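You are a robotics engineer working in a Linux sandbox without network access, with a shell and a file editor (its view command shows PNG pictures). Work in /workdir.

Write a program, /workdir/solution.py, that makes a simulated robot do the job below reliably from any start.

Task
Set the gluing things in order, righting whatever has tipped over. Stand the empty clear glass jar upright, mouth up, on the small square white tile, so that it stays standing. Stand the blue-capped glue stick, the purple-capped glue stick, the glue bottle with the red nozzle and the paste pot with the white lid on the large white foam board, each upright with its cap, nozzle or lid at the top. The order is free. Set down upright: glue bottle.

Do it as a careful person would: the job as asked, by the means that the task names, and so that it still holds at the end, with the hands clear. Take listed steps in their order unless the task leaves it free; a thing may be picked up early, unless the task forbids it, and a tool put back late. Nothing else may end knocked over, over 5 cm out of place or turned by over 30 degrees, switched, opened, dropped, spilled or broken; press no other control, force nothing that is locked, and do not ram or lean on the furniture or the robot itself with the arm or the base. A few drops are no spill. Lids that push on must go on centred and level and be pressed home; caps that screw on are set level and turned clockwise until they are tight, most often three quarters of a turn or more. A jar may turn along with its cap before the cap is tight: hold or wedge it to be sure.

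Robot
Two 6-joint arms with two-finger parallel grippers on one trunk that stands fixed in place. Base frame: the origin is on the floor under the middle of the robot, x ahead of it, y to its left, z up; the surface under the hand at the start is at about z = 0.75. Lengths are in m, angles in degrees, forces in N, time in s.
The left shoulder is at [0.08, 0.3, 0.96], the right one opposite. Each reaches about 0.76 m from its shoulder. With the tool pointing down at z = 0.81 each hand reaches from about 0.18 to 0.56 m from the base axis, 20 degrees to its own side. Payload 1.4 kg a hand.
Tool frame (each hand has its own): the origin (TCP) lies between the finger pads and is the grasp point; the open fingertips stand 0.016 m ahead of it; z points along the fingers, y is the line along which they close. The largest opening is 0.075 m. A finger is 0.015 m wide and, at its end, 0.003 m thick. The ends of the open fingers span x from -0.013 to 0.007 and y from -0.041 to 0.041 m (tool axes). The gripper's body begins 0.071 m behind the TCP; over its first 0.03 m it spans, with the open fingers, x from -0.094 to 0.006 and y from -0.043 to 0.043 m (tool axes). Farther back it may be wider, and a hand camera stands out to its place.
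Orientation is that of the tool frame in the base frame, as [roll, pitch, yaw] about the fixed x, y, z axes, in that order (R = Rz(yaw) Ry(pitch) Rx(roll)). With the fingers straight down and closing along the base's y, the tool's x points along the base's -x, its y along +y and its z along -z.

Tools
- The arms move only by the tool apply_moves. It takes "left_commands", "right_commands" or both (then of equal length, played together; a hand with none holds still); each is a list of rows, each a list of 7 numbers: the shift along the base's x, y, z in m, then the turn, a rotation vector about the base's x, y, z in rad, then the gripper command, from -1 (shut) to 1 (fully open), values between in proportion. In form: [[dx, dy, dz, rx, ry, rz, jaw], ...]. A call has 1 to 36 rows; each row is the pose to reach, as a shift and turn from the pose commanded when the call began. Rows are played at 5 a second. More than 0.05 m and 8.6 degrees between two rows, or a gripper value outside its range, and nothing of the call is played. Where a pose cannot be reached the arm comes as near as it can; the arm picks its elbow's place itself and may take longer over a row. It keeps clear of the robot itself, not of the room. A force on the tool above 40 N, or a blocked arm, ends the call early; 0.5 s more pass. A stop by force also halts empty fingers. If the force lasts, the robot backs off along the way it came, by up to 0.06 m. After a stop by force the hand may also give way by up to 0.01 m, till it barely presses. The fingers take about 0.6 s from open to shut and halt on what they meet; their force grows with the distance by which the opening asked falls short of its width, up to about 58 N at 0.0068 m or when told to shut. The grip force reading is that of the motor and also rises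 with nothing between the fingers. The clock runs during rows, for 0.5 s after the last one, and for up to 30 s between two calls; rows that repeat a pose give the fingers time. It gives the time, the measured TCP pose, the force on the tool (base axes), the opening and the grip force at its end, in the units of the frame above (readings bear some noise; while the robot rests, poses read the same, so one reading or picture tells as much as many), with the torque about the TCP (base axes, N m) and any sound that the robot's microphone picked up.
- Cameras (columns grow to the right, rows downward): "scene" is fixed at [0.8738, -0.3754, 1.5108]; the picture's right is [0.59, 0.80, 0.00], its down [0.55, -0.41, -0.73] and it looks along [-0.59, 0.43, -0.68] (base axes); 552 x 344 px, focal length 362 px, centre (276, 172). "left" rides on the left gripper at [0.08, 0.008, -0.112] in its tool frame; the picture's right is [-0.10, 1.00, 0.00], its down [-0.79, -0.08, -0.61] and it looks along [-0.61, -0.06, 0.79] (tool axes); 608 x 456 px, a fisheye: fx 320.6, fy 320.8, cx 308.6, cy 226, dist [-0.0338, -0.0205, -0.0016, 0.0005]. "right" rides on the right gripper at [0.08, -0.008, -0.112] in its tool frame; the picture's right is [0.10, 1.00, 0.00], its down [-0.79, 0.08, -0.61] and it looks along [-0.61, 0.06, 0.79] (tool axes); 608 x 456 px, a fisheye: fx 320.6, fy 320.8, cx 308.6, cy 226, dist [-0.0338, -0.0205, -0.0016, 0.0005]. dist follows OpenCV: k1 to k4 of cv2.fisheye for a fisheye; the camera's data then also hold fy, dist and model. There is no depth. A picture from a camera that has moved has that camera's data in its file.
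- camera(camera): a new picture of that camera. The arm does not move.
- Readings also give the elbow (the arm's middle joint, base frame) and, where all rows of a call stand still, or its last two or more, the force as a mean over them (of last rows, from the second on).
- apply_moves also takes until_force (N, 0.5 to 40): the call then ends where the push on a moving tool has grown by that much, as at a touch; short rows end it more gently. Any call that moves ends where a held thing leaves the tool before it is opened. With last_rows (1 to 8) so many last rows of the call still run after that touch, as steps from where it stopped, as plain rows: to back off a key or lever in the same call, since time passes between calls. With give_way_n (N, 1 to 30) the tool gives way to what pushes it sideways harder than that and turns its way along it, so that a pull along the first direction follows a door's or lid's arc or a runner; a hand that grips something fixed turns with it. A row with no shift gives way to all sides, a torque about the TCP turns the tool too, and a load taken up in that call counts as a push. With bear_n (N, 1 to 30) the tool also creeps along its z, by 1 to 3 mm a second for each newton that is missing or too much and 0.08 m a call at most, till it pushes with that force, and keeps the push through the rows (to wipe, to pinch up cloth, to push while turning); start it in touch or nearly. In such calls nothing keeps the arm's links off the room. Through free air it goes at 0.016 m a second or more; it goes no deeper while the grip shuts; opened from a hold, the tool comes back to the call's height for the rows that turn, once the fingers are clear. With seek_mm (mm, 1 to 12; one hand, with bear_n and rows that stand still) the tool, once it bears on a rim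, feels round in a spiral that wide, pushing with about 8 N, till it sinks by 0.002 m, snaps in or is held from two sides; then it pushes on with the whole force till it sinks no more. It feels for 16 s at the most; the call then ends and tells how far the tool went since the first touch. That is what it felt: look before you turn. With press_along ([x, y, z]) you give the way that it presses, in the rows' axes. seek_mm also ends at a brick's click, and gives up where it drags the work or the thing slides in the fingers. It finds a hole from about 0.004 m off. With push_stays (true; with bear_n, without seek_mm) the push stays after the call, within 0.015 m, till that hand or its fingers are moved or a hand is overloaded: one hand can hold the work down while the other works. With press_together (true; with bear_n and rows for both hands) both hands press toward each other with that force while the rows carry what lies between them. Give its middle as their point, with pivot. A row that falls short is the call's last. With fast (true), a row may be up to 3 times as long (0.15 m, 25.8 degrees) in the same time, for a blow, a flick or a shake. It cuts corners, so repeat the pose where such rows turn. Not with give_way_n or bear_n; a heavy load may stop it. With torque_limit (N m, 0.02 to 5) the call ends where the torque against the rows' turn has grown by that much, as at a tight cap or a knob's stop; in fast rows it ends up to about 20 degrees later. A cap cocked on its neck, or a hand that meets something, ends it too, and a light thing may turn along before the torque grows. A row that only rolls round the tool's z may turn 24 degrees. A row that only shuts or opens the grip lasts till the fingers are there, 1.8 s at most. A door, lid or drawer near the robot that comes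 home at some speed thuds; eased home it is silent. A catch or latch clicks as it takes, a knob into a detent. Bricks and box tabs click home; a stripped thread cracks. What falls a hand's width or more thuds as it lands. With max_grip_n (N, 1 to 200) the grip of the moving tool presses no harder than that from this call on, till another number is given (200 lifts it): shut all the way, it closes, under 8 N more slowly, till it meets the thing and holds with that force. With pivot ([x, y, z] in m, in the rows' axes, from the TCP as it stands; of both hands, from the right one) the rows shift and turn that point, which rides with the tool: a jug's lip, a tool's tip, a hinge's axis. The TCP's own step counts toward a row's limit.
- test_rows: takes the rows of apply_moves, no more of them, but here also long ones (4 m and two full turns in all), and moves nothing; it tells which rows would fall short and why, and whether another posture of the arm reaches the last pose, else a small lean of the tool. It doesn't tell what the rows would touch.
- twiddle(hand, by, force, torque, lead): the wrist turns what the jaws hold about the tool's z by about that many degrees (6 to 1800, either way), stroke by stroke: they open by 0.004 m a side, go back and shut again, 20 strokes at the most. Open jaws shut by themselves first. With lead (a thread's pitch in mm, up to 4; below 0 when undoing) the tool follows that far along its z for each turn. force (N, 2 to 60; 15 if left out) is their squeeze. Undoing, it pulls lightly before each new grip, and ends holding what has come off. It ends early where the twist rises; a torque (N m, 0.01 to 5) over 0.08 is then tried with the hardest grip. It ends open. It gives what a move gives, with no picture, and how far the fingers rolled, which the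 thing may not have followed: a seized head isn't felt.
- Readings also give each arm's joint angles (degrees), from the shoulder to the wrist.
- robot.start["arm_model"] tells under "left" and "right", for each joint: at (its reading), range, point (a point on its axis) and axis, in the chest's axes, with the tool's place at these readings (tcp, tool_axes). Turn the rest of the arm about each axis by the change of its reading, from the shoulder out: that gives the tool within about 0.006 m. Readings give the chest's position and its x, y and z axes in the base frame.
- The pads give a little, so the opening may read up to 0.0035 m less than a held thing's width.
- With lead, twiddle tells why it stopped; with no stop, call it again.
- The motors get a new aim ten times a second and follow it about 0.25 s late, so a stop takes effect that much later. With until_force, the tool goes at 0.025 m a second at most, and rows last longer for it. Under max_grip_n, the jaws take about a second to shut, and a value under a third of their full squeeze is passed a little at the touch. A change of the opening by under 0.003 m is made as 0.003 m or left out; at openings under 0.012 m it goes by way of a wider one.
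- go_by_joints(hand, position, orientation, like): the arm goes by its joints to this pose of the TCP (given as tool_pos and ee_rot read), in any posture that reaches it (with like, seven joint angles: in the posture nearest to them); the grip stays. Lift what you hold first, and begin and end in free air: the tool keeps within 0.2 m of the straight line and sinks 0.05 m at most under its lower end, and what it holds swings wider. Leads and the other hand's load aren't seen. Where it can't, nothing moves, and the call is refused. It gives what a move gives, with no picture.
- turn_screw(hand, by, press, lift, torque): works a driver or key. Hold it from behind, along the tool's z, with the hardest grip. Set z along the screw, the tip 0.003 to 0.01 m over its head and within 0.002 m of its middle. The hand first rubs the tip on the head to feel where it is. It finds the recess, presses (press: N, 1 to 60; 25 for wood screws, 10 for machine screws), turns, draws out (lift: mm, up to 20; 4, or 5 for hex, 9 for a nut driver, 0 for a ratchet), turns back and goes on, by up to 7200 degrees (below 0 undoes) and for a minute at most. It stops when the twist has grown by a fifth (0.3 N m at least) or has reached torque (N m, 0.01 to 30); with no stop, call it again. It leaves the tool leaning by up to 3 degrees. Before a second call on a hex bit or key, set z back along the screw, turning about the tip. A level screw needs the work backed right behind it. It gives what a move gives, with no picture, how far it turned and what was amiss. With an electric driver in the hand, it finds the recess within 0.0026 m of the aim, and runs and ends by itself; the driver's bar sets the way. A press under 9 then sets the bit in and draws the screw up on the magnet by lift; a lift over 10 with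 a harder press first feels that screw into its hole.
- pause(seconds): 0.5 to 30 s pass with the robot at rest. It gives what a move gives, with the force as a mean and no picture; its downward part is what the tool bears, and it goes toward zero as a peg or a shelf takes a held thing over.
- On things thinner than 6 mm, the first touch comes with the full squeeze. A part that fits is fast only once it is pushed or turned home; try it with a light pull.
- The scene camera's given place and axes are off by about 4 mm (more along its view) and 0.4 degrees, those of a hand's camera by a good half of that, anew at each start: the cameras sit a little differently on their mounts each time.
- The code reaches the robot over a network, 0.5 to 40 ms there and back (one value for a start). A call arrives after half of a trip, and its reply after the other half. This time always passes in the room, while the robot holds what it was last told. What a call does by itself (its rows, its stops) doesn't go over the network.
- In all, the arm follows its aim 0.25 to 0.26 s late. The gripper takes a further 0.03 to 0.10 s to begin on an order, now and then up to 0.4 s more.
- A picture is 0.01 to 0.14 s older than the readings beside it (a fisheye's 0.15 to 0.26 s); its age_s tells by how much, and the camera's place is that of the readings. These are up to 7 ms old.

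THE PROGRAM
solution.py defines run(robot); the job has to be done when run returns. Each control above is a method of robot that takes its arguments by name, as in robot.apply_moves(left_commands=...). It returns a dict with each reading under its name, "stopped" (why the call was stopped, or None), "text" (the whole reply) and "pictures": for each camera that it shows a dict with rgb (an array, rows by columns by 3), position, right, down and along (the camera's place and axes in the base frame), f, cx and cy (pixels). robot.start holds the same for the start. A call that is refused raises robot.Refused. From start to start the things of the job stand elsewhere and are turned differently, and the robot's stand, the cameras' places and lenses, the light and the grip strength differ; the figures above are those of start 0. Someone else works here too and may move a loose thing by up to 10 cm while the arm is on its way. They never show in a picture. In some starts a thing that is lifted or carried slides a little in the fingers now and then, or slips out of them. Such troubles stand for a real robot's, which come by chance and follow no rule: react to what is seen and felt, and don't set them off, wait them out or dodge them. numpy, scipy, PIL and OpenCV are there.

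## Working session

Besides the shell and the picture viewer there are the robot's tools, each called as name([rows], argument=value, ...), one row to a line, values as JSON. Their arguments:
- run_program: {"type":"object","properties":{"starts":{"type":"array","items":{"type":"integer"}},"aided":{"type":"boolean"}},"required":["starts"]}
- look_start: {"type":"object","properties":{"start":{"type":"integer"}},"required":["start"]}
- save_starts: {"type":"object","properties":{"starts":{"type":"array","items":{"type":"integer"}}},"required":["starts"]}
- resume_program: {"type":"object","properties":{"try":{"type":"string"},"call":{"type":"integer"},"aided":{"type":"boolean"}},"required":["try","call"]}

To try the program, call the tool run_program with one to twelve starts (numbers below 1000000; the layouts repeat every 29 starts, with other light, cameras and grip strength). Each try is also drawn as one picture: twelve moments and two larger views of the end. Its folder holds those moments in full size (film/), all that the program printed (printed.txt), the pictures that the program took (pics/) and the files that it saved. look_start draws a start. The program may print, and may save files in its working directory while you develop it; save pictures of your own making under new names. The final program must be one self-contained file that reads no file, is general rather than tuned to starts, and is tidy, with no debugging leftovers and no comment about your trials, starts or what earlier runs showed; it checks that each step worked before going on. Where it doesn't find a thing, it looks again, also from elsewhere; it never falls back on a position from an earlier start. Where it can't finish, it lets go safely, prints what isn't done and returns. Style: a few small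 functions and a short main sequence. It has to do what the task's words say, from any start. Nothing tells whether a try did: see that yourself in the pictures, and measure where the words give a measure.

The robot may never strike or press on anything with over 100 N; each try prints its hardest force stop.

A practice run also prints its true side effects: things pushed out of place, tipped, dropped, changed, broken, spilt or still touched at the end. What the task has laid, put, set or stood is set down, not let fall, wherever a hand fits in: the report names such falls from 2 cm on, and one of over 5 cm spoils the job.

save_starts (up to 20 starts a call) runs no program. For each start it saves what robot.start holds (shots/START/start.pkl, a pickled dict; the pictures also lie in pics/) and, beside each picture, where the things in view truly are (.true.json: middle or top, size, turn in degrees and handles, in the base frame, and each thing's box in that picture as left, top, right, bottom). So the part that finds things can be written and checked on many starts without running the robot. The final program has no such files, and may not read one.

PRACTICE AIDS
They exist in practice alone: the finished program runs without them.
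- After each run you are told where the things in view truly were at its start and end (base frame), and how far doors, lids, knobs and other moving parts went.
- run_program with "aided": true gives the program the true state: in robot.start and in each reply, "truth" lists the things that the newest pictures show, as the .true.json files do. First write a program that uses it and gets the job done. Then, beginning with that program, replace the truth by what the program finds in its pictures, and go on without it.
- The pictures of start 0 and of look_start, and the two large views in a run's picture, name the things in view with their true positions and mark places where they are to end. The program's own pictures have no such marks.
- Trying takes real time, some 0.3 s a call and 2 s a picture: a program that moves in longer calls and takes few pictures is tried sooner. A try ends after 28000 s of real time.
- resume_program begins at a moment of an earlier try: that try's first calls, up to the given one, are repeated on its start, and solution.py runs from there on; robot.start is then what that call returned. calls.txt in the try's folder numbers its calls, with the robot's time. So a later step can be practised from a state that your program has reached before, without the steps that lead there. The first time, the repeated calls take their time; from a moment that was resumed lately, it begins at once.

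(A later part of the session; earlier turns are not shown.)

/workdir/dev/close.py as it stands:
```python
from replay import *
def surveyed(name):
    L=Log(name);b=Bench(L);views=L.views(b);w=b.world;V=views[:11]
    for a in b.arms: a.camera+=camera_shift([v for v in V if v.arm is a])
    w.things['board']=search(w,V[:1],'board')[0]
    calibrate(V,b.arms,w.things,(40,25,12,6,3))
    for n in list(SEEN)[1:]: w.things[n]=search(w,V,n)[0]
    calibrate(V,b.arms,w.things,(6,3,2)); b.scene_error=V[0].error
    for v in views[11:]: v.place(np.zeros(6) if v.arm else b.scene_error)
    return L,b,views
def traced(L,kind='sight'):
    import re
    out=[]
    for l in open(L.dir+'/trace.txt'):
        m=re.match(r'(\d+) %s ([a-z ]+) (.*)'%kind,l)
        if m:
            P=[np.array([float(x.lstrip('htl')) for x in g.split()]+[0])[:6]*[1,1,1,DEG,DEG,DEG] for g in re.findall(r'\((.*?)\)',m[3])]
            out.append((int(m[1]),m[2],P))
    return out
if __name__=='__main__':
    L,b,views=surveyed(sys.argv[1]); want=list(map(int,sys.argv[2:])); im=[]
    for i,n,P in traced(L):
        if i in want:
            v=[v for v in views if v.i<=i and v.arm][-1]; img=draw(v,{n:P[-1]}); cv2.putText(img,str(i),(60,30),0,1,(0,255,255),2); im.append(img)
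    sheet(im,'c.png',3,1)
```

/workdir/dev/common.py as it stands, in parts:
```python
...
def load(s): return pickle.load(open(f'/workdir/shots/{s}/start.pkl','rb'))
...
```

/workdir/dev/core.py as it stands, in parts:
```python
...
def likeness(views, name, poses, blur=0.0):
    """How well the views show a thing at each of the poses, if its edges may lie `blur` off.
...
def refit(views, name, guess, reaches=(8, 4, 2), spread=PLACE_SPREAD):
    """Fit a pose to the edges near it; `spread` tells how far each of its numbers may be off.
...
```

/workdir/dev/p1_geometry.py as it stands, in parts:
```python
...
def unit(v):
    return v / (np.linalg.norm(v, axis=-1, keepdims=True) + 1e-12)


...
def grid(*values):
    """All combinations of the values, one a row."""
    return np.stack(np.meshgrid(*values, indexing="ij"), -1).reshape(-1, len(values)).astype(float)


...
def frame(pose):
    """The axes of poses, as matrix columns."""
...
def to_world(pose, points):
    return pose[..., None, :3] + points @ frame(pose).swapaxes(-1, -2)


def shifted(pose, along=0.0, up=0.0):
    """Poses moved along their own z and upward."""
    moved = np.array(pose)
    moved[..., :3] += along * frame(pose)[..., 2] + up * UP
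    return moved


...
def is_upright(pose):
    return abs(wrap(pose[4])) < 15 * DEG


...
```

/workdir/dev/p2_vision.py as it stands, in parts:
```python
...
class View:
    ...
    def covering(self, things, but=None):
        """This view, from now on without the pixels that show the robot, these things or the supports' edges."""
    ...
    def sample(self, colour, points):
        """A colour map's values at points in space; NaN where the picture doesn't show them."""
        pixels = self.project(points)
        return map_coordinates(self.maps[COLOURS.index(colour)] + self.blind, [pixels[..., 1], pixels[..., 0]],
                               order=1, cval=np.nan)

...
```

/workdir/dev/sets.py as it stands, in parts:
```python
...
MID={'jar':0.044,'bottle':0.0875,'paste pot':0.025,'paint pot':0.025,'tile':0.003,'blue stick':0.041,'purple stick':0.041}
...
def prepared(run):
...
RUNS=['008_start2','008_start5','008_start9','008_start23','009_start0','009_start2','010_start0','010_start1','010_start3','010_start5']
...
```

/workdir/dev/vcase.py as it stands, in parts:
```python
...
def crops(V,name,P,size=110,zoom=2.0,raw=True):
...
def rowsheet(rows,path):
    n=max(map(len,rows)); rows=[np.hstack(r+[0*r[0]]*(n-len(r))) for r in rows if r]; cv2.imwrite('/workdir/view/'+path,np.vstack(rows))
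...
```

View /workdir/view/c.png

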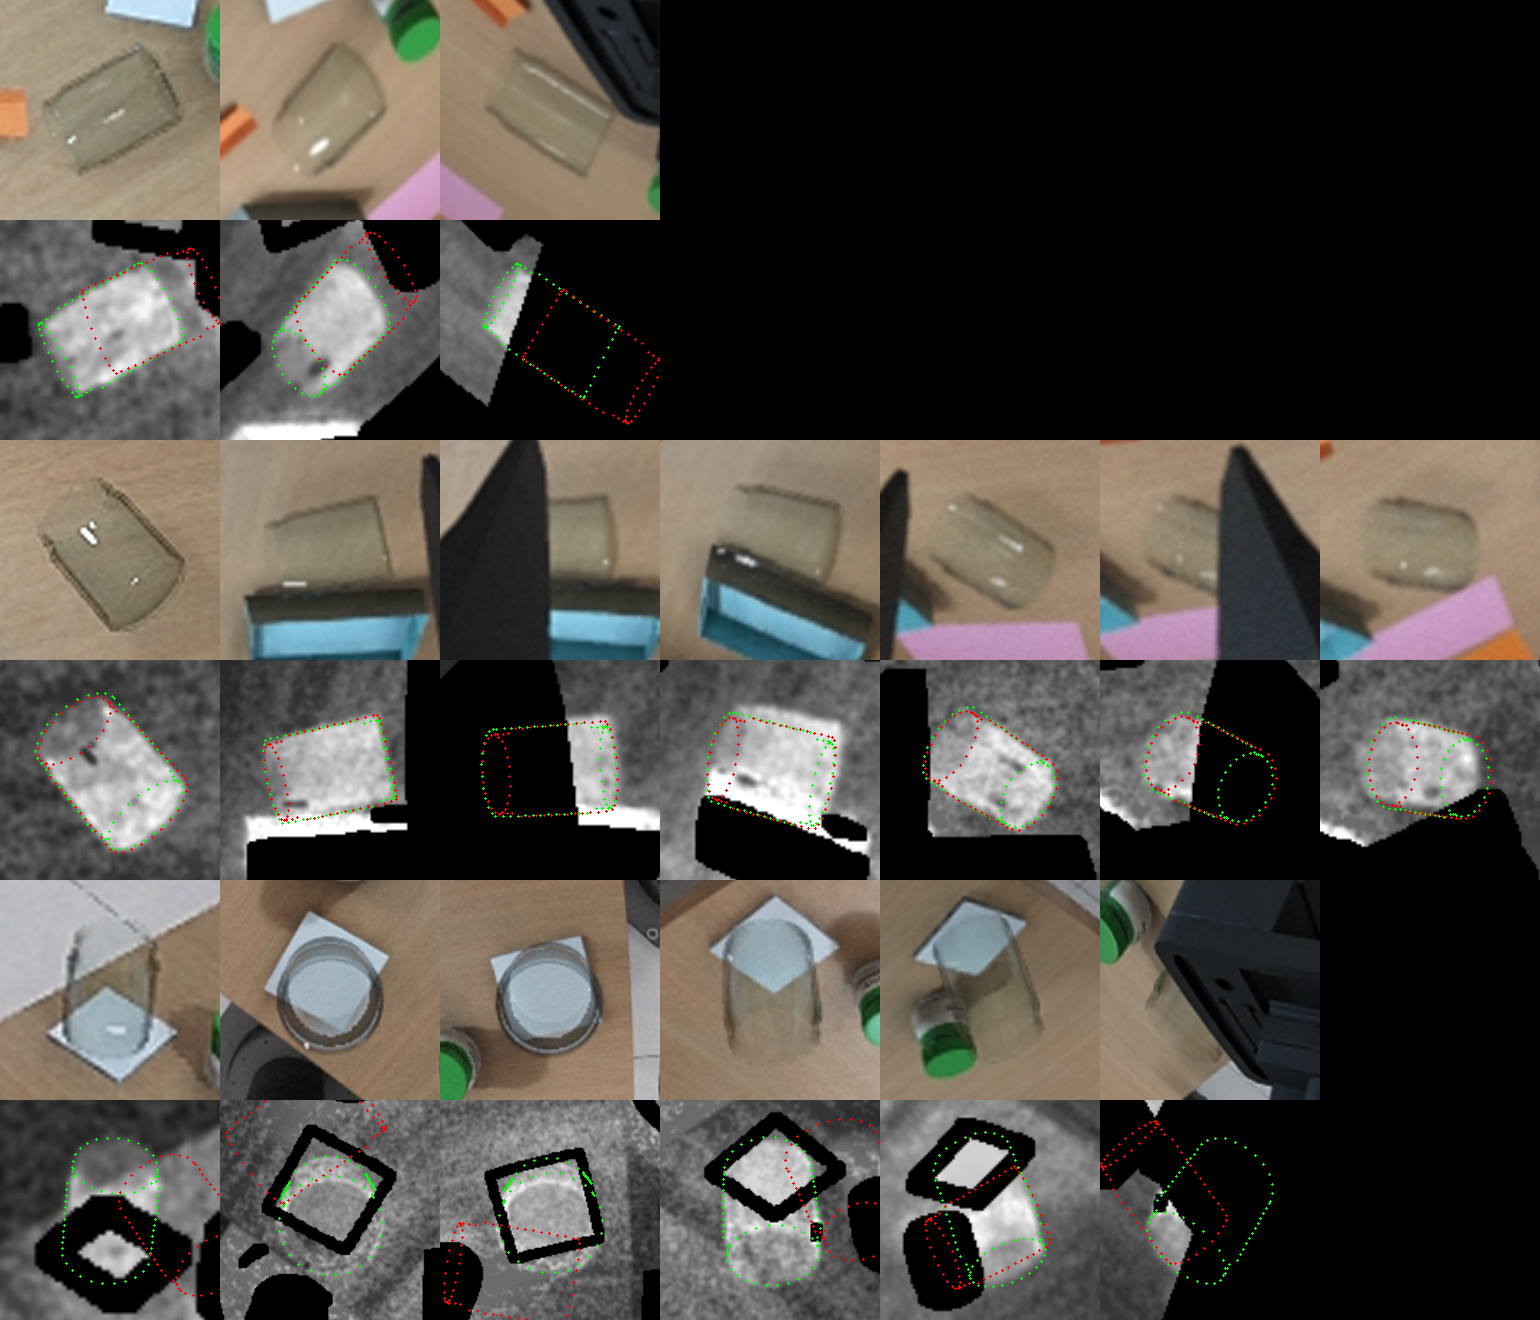

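```bash
cd /workdir/dev && cat > tmouth.py <<'EOF'
from sets import *
def evidence(view,pose):
    disc=grid(np.linspace(-1,1,7),np.linspace(-1,1,7),0)*0.022; disc=disc[np.linalg.norm(disc,axis=1)<0.023]
    ends=view.sample('glass',np.stack([to_world(shifted(pose,z),disc) for z in (0.003,0.086)]))
    ray=shifted(pose,0.044)[:3]-view.eye; c=abs(unit(ray)@frame(pose)[:,2]); n=np.isfinite(ends).mean(1)
    if n.min()==0: return 0,0
    m=np.nanmedian(ends,1); return m[0]-m[1], n.min()*c*np.sqrt(1-c*c)*2
for run in RUNS:
    L,b,views,T,groups=prepared(run); out=[]
    for v in views:
        P=T[v.i]; v.covering(P,but='jar'); p=P['jar']
        if likeness([v],'jar',p[None])[1][0]<40: continue
        p=refit([v],'jar',p,(6,3),[.004,.004,.002,.03,.03,1e-5]); e,w=evidence(v,p)
        if w>0.15: out.append('%d%s:%.2f/%.1f'%(v.i,'u' if is_upright(p) else '',e,w))
    print(run,' '.join(out))
EOF
python tmouth.py; python - <<'EOF'
import pickle
R=pickle.load(open('/tmp/scorea.pkl','rb'))+pickle.load(open('/tmp/scoreb.pkl','rb'))
for r in R:
    if r['name'] not in('jar','paste pot') and len(r['F']) and r['S'][3,0]-r['S'][3,1:].max()<0.15: print(r['run'],r['g'],r['name'],r['S'][3].round(2),r['shown'].round(),(r['F'][r['S'][3,1:].argmax()]-r['true']).round(3))
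EOF
```

```text
008_start2 6:0.39/0.2 12:0.29/0.9 18:0.36/0.9 21:0.79/0.7 28:0.67/0.5 35:0.64/0.8
008_start5 9:0.28/1.0 19:0.19/0.8
008_start9 6:0.77/0.9 15:0.32/0.9 18:0.45/0.7 35:0.59/0.8
008_start23 6:0.69/0.5 19:0.53/1.0 36:0.60/0.6
009_start0 6:0.79/0.6 15:0.60/0.9 18:0.52/0.8 21:0.86/0.4 28:0.65/0.6 35:0.64/0.9 64:0.91/0.6 104:0.81/0.6 130:0.27/0.8 134:-0.56/0.8 137:-0.54/0.4 148:0.79/0.6 176:0.77/0.9 181:0.77/0.9 186:0.75/0.9 198:0.83/0.6 218:0.61/0.7 222:0.52/0.9 226:0.48/0.9 230:0.41/0.8 240:0.39/0.8 246:0.33/0.8 256:0.38/0.9 259:0.28/0.8 262:0.50/1.0
009_start2 6:0.40/0.2 12:0.27/0.9 18:0.33/0.9 21:0.73/0.7 28:0.63/0.5 35:0.62/0.7 65:0.32/0.2 114:0.31/0.2 140:0.29/0.6 144:0.10/0.4 163:0.35/0.2 215:0.39/0.2 242:0.32/1.0 245:0.32/0.9 248:0.41/0.4 261:0.27/0.8 267:0.41/0.8 274:0.58/0.8 277:0.53/0.7 280:0.28/1.0 283:-0.97/0.5 287:-0.75/0.4 291:-1.35/0.2 307u:0.99/0.2 324u:-0.01/0.3
010_start0 6:0.80/0.6 16:0.65/1.0 19:0.48/0.8 23:1.02/0.4 27:0.22/0.2 31:0.65/0.6 40:0.60/0.9 48:0.83/0.6 73:0.98/0.6 87:0.91/0.6 110:1.01/0.6 129:0.71/0.6 131:0.15/0.7 134:-0.43/0.9 139:-0.54/0.3 143:-0.53/0.8 151:0.87/0.6 165:0.88/0.6 167:0.78/0.9 170:0.78/0.9 177:0.71/0.9 186:0.70/0.8 192:0.90/0.6 203:0.65/0.8 207:0.88/0.4 209:0.55/0.9 213:0.50/0.9 220:0.47/0.8 225:0.35/0.9 236:0.28/0.8 248:0.62/1.0 256:0.09/0.5 264:0.39/0.4 297u:-0.14/0.6 301u:0.91/0.6 305u:0.05/0.3 310u:0.00/0.3 314u:0.64/1.0 318u:0.50/0.8 331u:0.89/0.6 334u:0.83/0.7 337u:0.68/1.0 340u:0.57/1.0 344u:0.55/0.9 347u:0.60/0.8 353u:0.90/0.6 359u:0.74/0.7 362u:0.76/0.9 366u:0.65/1.0 369u:0.66/0.8
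010_start1 6:0.38/0.4 16:0.26/0.9 36:0.32/0.3 40:0.32/0.8 49:0.39/0.4 57:0.38/0.5 60:0.30/0.8 74:0.38/0.4 82:0.42/0.4 85:0.29/0.8 94:0.08/0.2 99:0.38/0.4 107:0.45/0.4 110:0.30/0.8 114:-0.03/0.2 124:0.41/0.4 139:0.48/0.4 150:0.29/0.8 156:0.18/1.0 160:0.42/0.4 168:0.41/0.4 171:0.32/0.8 185:0.40/0.4 193:0.36/0.5 196:0.32/0.8 200:-0.10/0.2 210:0.43/0.4 218:0.32/0.4 221:0.32/0.8 225:-0.02/0.2 235:0.33/0.4 243:0.42/0.4 246:0.31/0.8 250:-0.24/0.2 260:0.41/0.4 268:0.48/0.4 271:0.30/0.8 275:-0.04/0.2 285:0.40/0.4 293:0.41/0.4 296:0.34/0.8 300:-0.04/0.2 310:0.42/0.4 318:0.45/0.4 321:0.31/0.8 325:-0.07/0.2 335:0.38/0.4 343:0.45/0.4 346:0.31/0.8 359:0.46/0.4 373:0.38/0.8
010_start3 6:0.71/0.4 19:0.51/0.9 23:1.13/0.5 48:0.83/0.4 56:0.61/0.4 59:0.74/0.9 73:0.73/0.4 81:0.63/0.4 84:0.76/0.9 98:0.75/0.4 106:0.82/0.4 109:0.73/0.9 123:0.80/0.4 131:0.82/0.4 134:0.70/0.9 148:0.80/0.4 156:0.72/0.4 159:0.70/0.9 173:0.75/0.4 181:0.85/0.4 184:0.71/0.9 198:0.74/0.4 206:0.79/0.4 209:0.76/0.9 223:0.82/0.4 231:0.71/0.4 234:0.76/0.9 248:0.75/0.4 256:0.86/0.4 259:0.76/0.9 273:0.74/0.4 281:0.83/0.4 284:0.72/0.9 298:0.82/0.4 306:0.98/0.4 309:0.73/0.9 323:0.81/0.4 331:0.87/0.4 334:0.77/0.9 347:0.91/0.4 350:0.51/0.6 377:0.79/1.0
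010_start5 10:0.33/1.0 21:0.20/0.7 127:0.19/0.5 130:0.39/0.3 141:0.47/0.3 195:-0.89/0.8 197:-0.86/0.6 203:-0.91/0.8 206:-0.65/0.4 212:-0.64/0.9 217:-0.54/0.8 220:-0.10/0.3 226:-0.79/0.8 228:-0.69/0.3 236:-0.88/0.8 239:-0.48/0.4 245:-0.62/0.9 249:-0.49/0.8 255:-0.95/0.8 264:-0.42/0.4 274:-0.26/1.0 277:-1.04/0.8 280:-0.60/0.3 286:-0.56/0.6 290:-0.48/0.9 296:-0.31/1.0
010_start0 353 tile [0.78 0.68 0.57 0.48] [824. 419. 380. 358.] [ 0.427  0.244  0.     4.699  0.    -0.   ]
010_start5 203 blue stick [0.54 0.45 0.45 0.19 0.33 0.43 0.32] [ 73.  67.  67.  98. 168. 158. 160.] [ 3.000e-03  3.500e-02  0.000e+00 -3.899e+00  0.000e+00 -0.000e+00]
010_start5 203 purple stick [0.37 0.27 0.03 0.45 0.27 0.28] [ 35.  71.  94.  61. 160. 170.] [ 0.414 -0.451  0.006  3.482  1.571  0.   ]
010_start5 277 purple stick [0.63 0.15 0.09 0.03 0.49 0.47 0.5 ] [290. 196. 238. 171. 165. 168. 166.] [ 0.388 -0.463  0.006  3.197  1.571 -0.   ]
010_start5 277 paint pot [0.61 0.45 0.61 0.55 0.53] [456. 447. 495. 504. 492.] [-0.034  0.004  0.026  0.617  1.571  0.   ]
010_start1 139 paint pot [0.72 0.62 0.48 0.51] [247. 252. 252. 253.] [-0.015 -0.022  0.026  0.887  1.571  0.   ]
010_start1 359 bottle [0.41 0.26 0.09 0.06 0.22 0.2  0.18] [710. 624. 316. 524. 175. 147. 198.] [ 0.014 -0.012  0.    -1.608  0.     0.   ]
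010_start3 56 paint pot [0.76 0.61 0.47 0.52] [124. 128. 130. 128.] [-0.01  -0.02   0.026  1.254  1.571  0.   ]
```

```bash
cd /workdir/dev && cat > tclose.py <<'EOF'
from sets import *
rng=np.random.default_rng(0); R={}
for run in ['009_start0','009_start2','010_start0','010_start1','010_start3','010_start5']:
    L,b,views,T,groups=prepared(run); seen=0
    for i,n,P in traced(L):
        v=[v for v in views if v.i<=i and v.arm][-1]; th=T[v.i]; true=th[n].copy(); g=P[0]
        mid=lambda p:shifted(p,MID[n])[:3]
        if np.linalg.norm(mid(true)-mid(g))>0.03: continue
        seen+=1
        if run in('010_start1','010_start3') and seen>6: break
        held=L.log[v.i-1][2][v.arm.side+'_opening']<0.07; v.covering(th,but=n)
        g=g.copy(); g[:3]+=mid(true)-mid(g)
        sp=[.01,.01,.002,1e-5 if is_upright(g) else .05,1e-5,1e-5] if not held else [.004,.004,.004,1e-5,.1,1e-5]
        p=refit([v],n,g+np.r_[rng.normal(size=2)*0.002,0,0,0,0],(14,7,3),sp); s,sh=likeness([v],n,p[None]); F=[]
        for k in range(0 if held else 8):
            a=rng.random()*6.28; q=g+np.r_[np.cos(a),np.sin(a),0,0,0,0]*rng.uniform(0.04,0.1)
            q=refit([v],n,q,(14,7,3),sp); F.append(likeness([v],n,q[None])[0][0])
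        R.setdefault((n,held),[]).append((s[0],sh[0],max(F or [0])))
for k,r in sorted(R.items()):
    r=np.array(r); print(k,'\n  true',r[:,0],'\n  shown',r[:,1].round()); k[1] or print('  absent',r[:,2])
EOF
python tclose.py; python vcase.py 010_start0,331,"paste pot" 010_start0,353,tile 010_start1,359,bottle
```

```text
('blue stick', False) 
  true [0.68 0.67 0.5  0.58 0.59 0.56 0.6  0.72 0.69 0.65 0.71 0.58 0.38 0.35 0.35 0.34 0.34 0.54 0.18 0.2  0.25 0.27 0.14 0.2  0.76 0.65 0.67 0.75] 
  shown [122. 142. 132. 147. 166. 209. 148. 161. 124. 143.  98. 153. 173. 174. 174. 175. 206. 128. 171. 171. 166. 167. 171. 169. 153. 164. 112. 157.]
  absent [0.07 0.18 0.04 0.07 0.17 0.05 0.05 0.09 0.05 0.18 0.21 0.06 0.31 0.03 0.07 0.31 0.09 0.   0.03 0.08 0.02 0.07 0.07 0.04 0.17 0.03 0.02 0.02]
('blue stick', True) 
  true [0.26 0.48 0.38 0.31 0.49 0.51] 
  shown [27. 17. 15. 15. 15. 14.]
('bottle', False) 
  true [0.61 0.6  0.57 0.74 0.77 0.7  0.72 0.73 0.59 0.62 0.55 0.77 0.81 0.71 0.67 0.67] 
  shown [228. 274. 336. 253. 233. 272. 326. 211. 237. 281. 353. 246. 233. 274. 341. 239.]
  absent [0.23 0.19 0.12 0.15 0.12 0.29 0.14 0.69 0.18 0.13 0.08 0.15 0.13 0.09 0.62 0.15]
('bottle', True) 
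  true [0.74 0.8  0.59 0.67 0.61 0.65] 
  shown [256. 227. 245. 245. 265. 264.]
('jar', False) 
  true [0.75 0.76 0.5  0.64 0.66 0.43 0.05 0.69 0.11 0.27 0.14 0.46 0.72 0.55 0.25 0.6  0.69 0.67 0.65 0.57 0.89] 
  shown [581. 705. 622. 637. 571. 706. 639. 641. 536. 677. 607. 471. 581. 721. 637. 624. 558. 604. 558. 485. 443.]
  absent [0.19 0.21 0.38 0.21 0.22 0.26 0.17 0.33 0.26 0.24 0.28 0.25 0.23 0.17 0.23 0.21 0.25 0.25 0.13 0.24 0.22]
('jar', True) 
  true [0.36 0.53 0.26 0.47 0.47 0.69 0.56] 
  shown [558. 601. 205. 654. 618. 435. 303.]
('paste pot', False) 
  true [0.81 0.71 0.72 0.52 0.75 0.76 0.55 0.62 0.7  0.71 0.67 0.32 0.55 0.68 0.62 0.34] 
  shown [104.  58.  80. 105. 149. 155. 193. 114. 105.  59.  79. 116.  67.  64.  73.  91.]
  absent [0.13 0.13 0.48 0.35 0.08 0.17 0.44 0.17 0.09 0.14 0.39 0.14 0.3  0.21 0.44 0.47]
('paste pot', True) 
  true [0.13 0.38 0.38 0.2  0.49 0.53] 
  shown [113. 126.  35.  85.  27. 117.]
('purple stick', False) 
  true [0.67 0.7  0.73 0.77 0.79 0.73 0.68 0.68 0.7  0.6  0.73 0.31 0.55 0.72] 
  shown [162. 207. 161. 167. 204. 134. 166. 210. 159. 160.  63.  96.  34. 163.]
  absent [0.15 0.22 0.01 0.05 0.16 0.38 0.05 0.17 0.04 0.02 0.02 0.09 0.01 0.25]
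('purple stick', True) 
  true [0.37 0.09 0.22 0.36] 
  shown [15.  0.  0. 27.]
(0.343 -0.206 0.755 h-2 t0 l0) (0.779 0.456 0.776 h194 t90 l0) [0.42 0.23 0.24 0.17 0.51 0.5  0.44] [415. 165. 208. 196. 246. 207. 174.]
(0.345 0.175 0.750 h-171 t0 l0) (0.772 0.420 0.750 h99 t0 l0) [0.78 0.68 0.57 0.48] [824. 419. 380. 358.]
(0.558 0.085 0.750 h255 t0 l0) (0.572 0.072 0.750 h163 t0 l0) [0.41 0.26 0.09 0.06 0.22 0.2  0.18] [710. 624. 316. 524. 175. 147. 198.]
```

View /workdir/view/c.png

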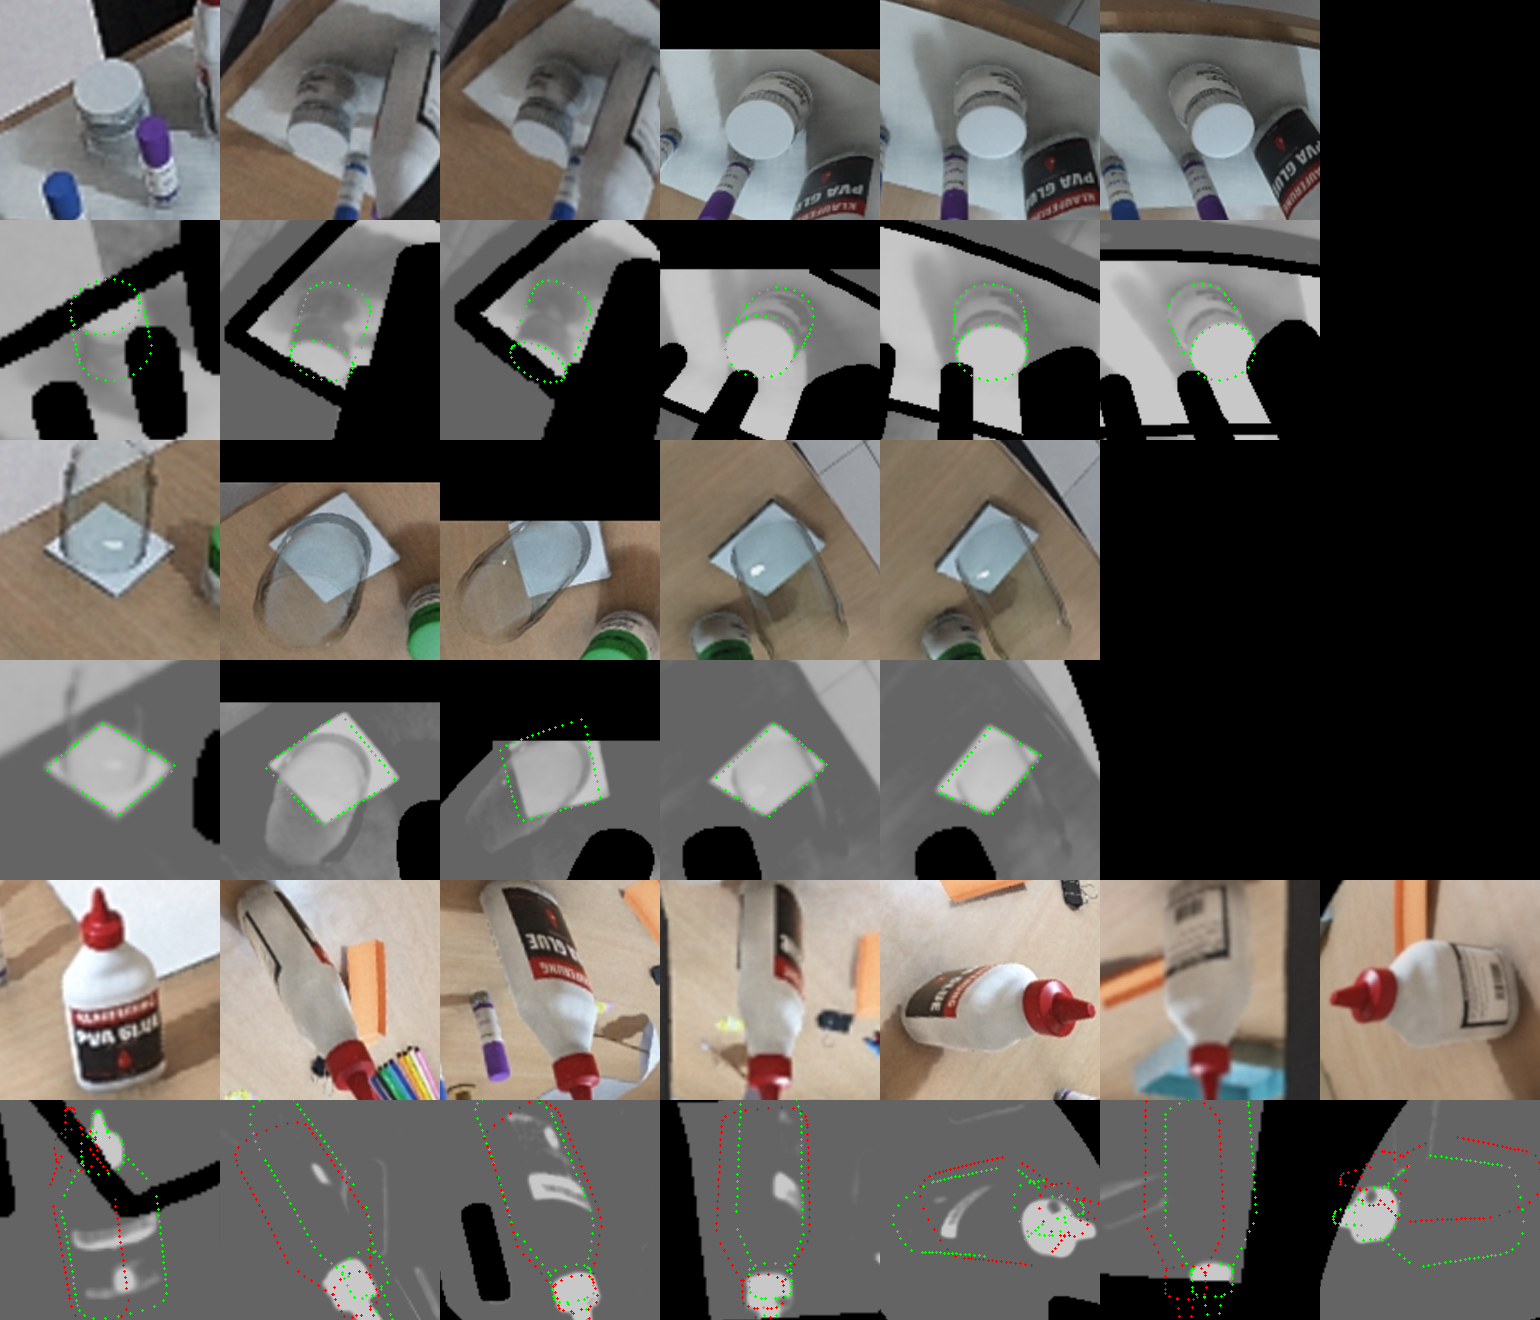

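```bash
cd /workdir/dev && cat > vclose.py <<'EOF'
"""vclose.py RUN,i,i.. : crops of close sights (traced pose green)"""
from vcase import *
rows=[]
for a in sys.argv[1:]:
    run,*I=a.split(','); L,b,views=surveyed(run); row=[]
    for i,n,P in traced(L):
        if str(i) in I:
            v=[v for v in views if v.i<=i and v.arm][-1].covering(b.world.things,but=n); p=refit([v],n,P[0],(14,7,3),[.01,.01,.002,1e-5 if is_upright(P[0]) else .05,1e-5,1e-5])
            print(run,i,n,d(P[0]),d(p),likeness([v],n,p[None])); row+=crops([v],n,[p,P[0]],size=150)
    rows.append(row)
rowsheet(rows,'c.png')
EOF
grep sight ../runs/009_start2/trace.txt | grep jar | cut -c1-130; grep sight ../runs/010_start1/trace.txt | head -4| cut -c1-130;  grep sight ../runs/010_start0/trace.txt | grep jar | cut -c1-130
```

```text
242 sight jar (0.5364 0.2573 0.7830 h1.4 t90.0) (0.5414 0.2590 0.7780 h1.8 t90.0) [0.33] [554.03]
245 sight jar (0.5414 0.2590 0.7780 h1.8 t90.0) (0.5426 0.2561 0.7729 h3.8 t90.0) [0.23] [685.77]
248 sight jar (0.5426 0.2561 0.7729 h3.8 t90.0) (0.5441 0.2548 0.7765 h2.9 t90.0) [0.31] [588.26]
263 sight jar (0.4406 0.3508 0.8144 h105.0 t90.1) (0.4414 0.3487 0.8165 h105.0 t91.2) [0.28] [586.42]
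280 sight jar (0.4404 0.3514 0.7830 h105.0 t90.0) (0.4389 0.3502 0.7799 h105.4 t90.0) [0.31] [620.35]
283 sight jar (0.4404 0.3514 0.7830 h105.0 t90.0) (0.4364 0.3485 0.7784 h102.5 t90.0) [0.17] [530.02]
287 sight jar (0.4364 0.3485 0.7784 h102.5 t90.0) (0.4384 0.3471 0.7747 h104.3 t90.0) [0.22] [653.13]
291 sight jar (0.4384 0.3471 0.7747 h104.3 t90.0) (0.4407 0.3439 0.7739 h105.5 t90.0) [0.32] [433.82]
307 sight jar (0.4466 0.1271 0.7847 h-60.1 t0.1) (0.4486 0.1228 0.7849 h-60.1 t3.2) [0.33] [419.45]
324 sight jar (0.4469 0.1270 0.7560 h-60.0 t0.0) (0.4451 0.1298 0.7545 h-60.0 t-0.0) [0.14] [564.22]
51 sight blue stick (0.5691 -0.1447 0.7500 h45.0 t-0.0) (0.5713 -0.1447 0.7496 h45.0 t-0.0) [0.12] [171.49]
76 sight blue stick (0.5694 -0.1428 0.7500 h45.0 t-0.0) (0.5713 -0.1448 0.7496 h45.0 t-0.0) [0.12] [171.55]
101 sight blue stick (0.5703 -0.1450 0.7500 h45.0 t-0.0) (0.5712 -0.1456 0.7496 h45.0 t-0.0) [0.11] [171.74]
126 sight blue stick (0.5704 -0.1436 0.7500 h45.0 t-0.0) (0.5713 -0.1450 0.7496 h45.0 t-0.0) [0.12] [172.07]
209 sight jar (0.4954 0.2312 0.7830 h1.4 t90.0) (0.4992 0.2314 0.7801 h0.8 t90.0) [0.33] [579.41]
213 sight jar (0.4992 0.2314 0.7830 h0.8 t90.0) (0.5022 0.2313 0.7783 h2.8 t90.0) [0.29] [695.95]
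220 sight jar (0.5022 0.2313 0.7830 h2.8 t90.0) (0.5013 0.2326 0.7825 h0.9 t90.0) [0.24] [621.34]
225 sight jar (0.4979 0.2332 0.8071 h0.8 t91.2) (0.4972 0.2335 0.8078 h0.8 t92.3) [0.26] [594.83]
236 sight jar (0.4800 0.0686 0.8133 h-75.2 t90.0) (0.4817 0.0684 0.8116 h-75.2 t90.2) [0.3] [590.45]
248 sight jar (0.4796 0.0686 0.7830 h-75.0 t90.0) (0.4808 0.0722 0.7810 h-74.8 t90.0) [0.23] [612.84]
256 sight jar (0.4796 0.0686 0.7830 h-75.0 t90.0) (0.4778 0.0765 0.7810 h-74.8 t90.0) [0.34] [560.33]
264 sight jar (0.4778 0.0765 0.7830 h-74.8 t90.0) (0.4797 0.0741 0.7816 h-75.0 t90.0) [0.32] [659.29]
270 sight jar (0.4797 0.0741 0.7830 h-75.0 t90.0) (0.4803 0.0738 0.7823 h-75.5 t90.0) [0.37] [383.34]
278 sight jar (0.4794 0.0720 0.8050 h-75.5 t89.2) (0.4808 0.0736 0.8049 h-75.5 t90.9) [0.42] [420.26]
289 sight jar (0.3437 0.1805 0.7852 h75.0 t-0.1) (0.3453 0.1814 0.7840 h75.0 t0.9) [0.3] [317.95]
297 sight jar (0.3428 0.1806 0.7560 h75.0 t0.0) (0.3478 0.1848 0.7598 h75.0 t-0.0) [0.33] [492.26]
```

```bash
cd /workdir/dev && python vclose.py 010_start1,51,76 010_start0,209,213,220,256,264,270 009_start2,242,245,248,283,287,291
```

```text
010_start1 51 blue stick (0.569 -0.145 0.750 h45 t0 l0) (0.571 -0.145 0.750 h45 t0 l0) (array([0.44]), array([171.32]))
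010_start1 76 blue stick (0.569 -0.143 0.750 h45 t0 l0) (0.571 -0.145 0.750 h45 t0 l0) (array([0.42]), array([171.36]))
010_start0 209 jar (0.495 0.231 0.783 h1 t90 l0) (0.499 0.231 0.780 h1 t90 l0) (array([0.72]), array([579.98]))
010_start0 213 jar (0.499 0.231 0.783 h1 t90 l0) (0.503 0.231 0.778 h3 t90 l0) (array([0.74]), array([693.62]))
010_start0 220 jar (0.502 0.231 0.783 h3 t90 l0) (0.501 0.233 0.782 h1 t90 l0) (array([0.57]), array([621.37]))
010_start0 256 jar (0.480 0.069 0.783 h-75 t90 l0) (0.479 0.075 0.783 h-77 t90 l0) (array([0.9]), array([270.37]))
010_start0 264 jar (0.478 0.076 0.783 h-75 t90 l0) (0.480 0.074 0.782 h-75 t90 l0) (array([0.87]), array([331.25]))
010_start0 270 jar (0.480 0.074 0.783 h-75 t90 l0) (0.480 0.074 0.782 h-75 t90 l0) (array([0.89]), array([330.01]))
009_start2 242 jar (0.536 0.257 0.783 h1 t90 l0) (0.539 0.260 0.780 h2 t90 l0) (array([0.7]), array([562.45]))
009_start2 245 jar (0.541 0.259 0.778 h2 t90 l0) (0.539 0.258 0.777 h2 t90 l0) (array([0.47]), array([708.16]))
009_start2 248 jar (0.543 0.256 0.773 h4 t90 l0) (0.544 0.256 0.777 h3 t90 l0) (array([0.65]), array([586.01]))
009_start2 283 jar (0.440 0.351 0.783 h105 t90 l0) (0.435 0.349 0.782 h101 t90 l0) (array([0.48]), array([541.86]))
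009_start2 287 jar (0.436 0.348 0.778 h102 t90 l0) (0.437 0.347 0.780 h104 t90 l0) (array([0.55]), array([672.63]))
009_start2 291 jar (0.438 0.347 0.775 h104 t90 l0) (0.441 0.345 0.774 h106 t90 l0) (array([0.74]), array([424.13]))
```

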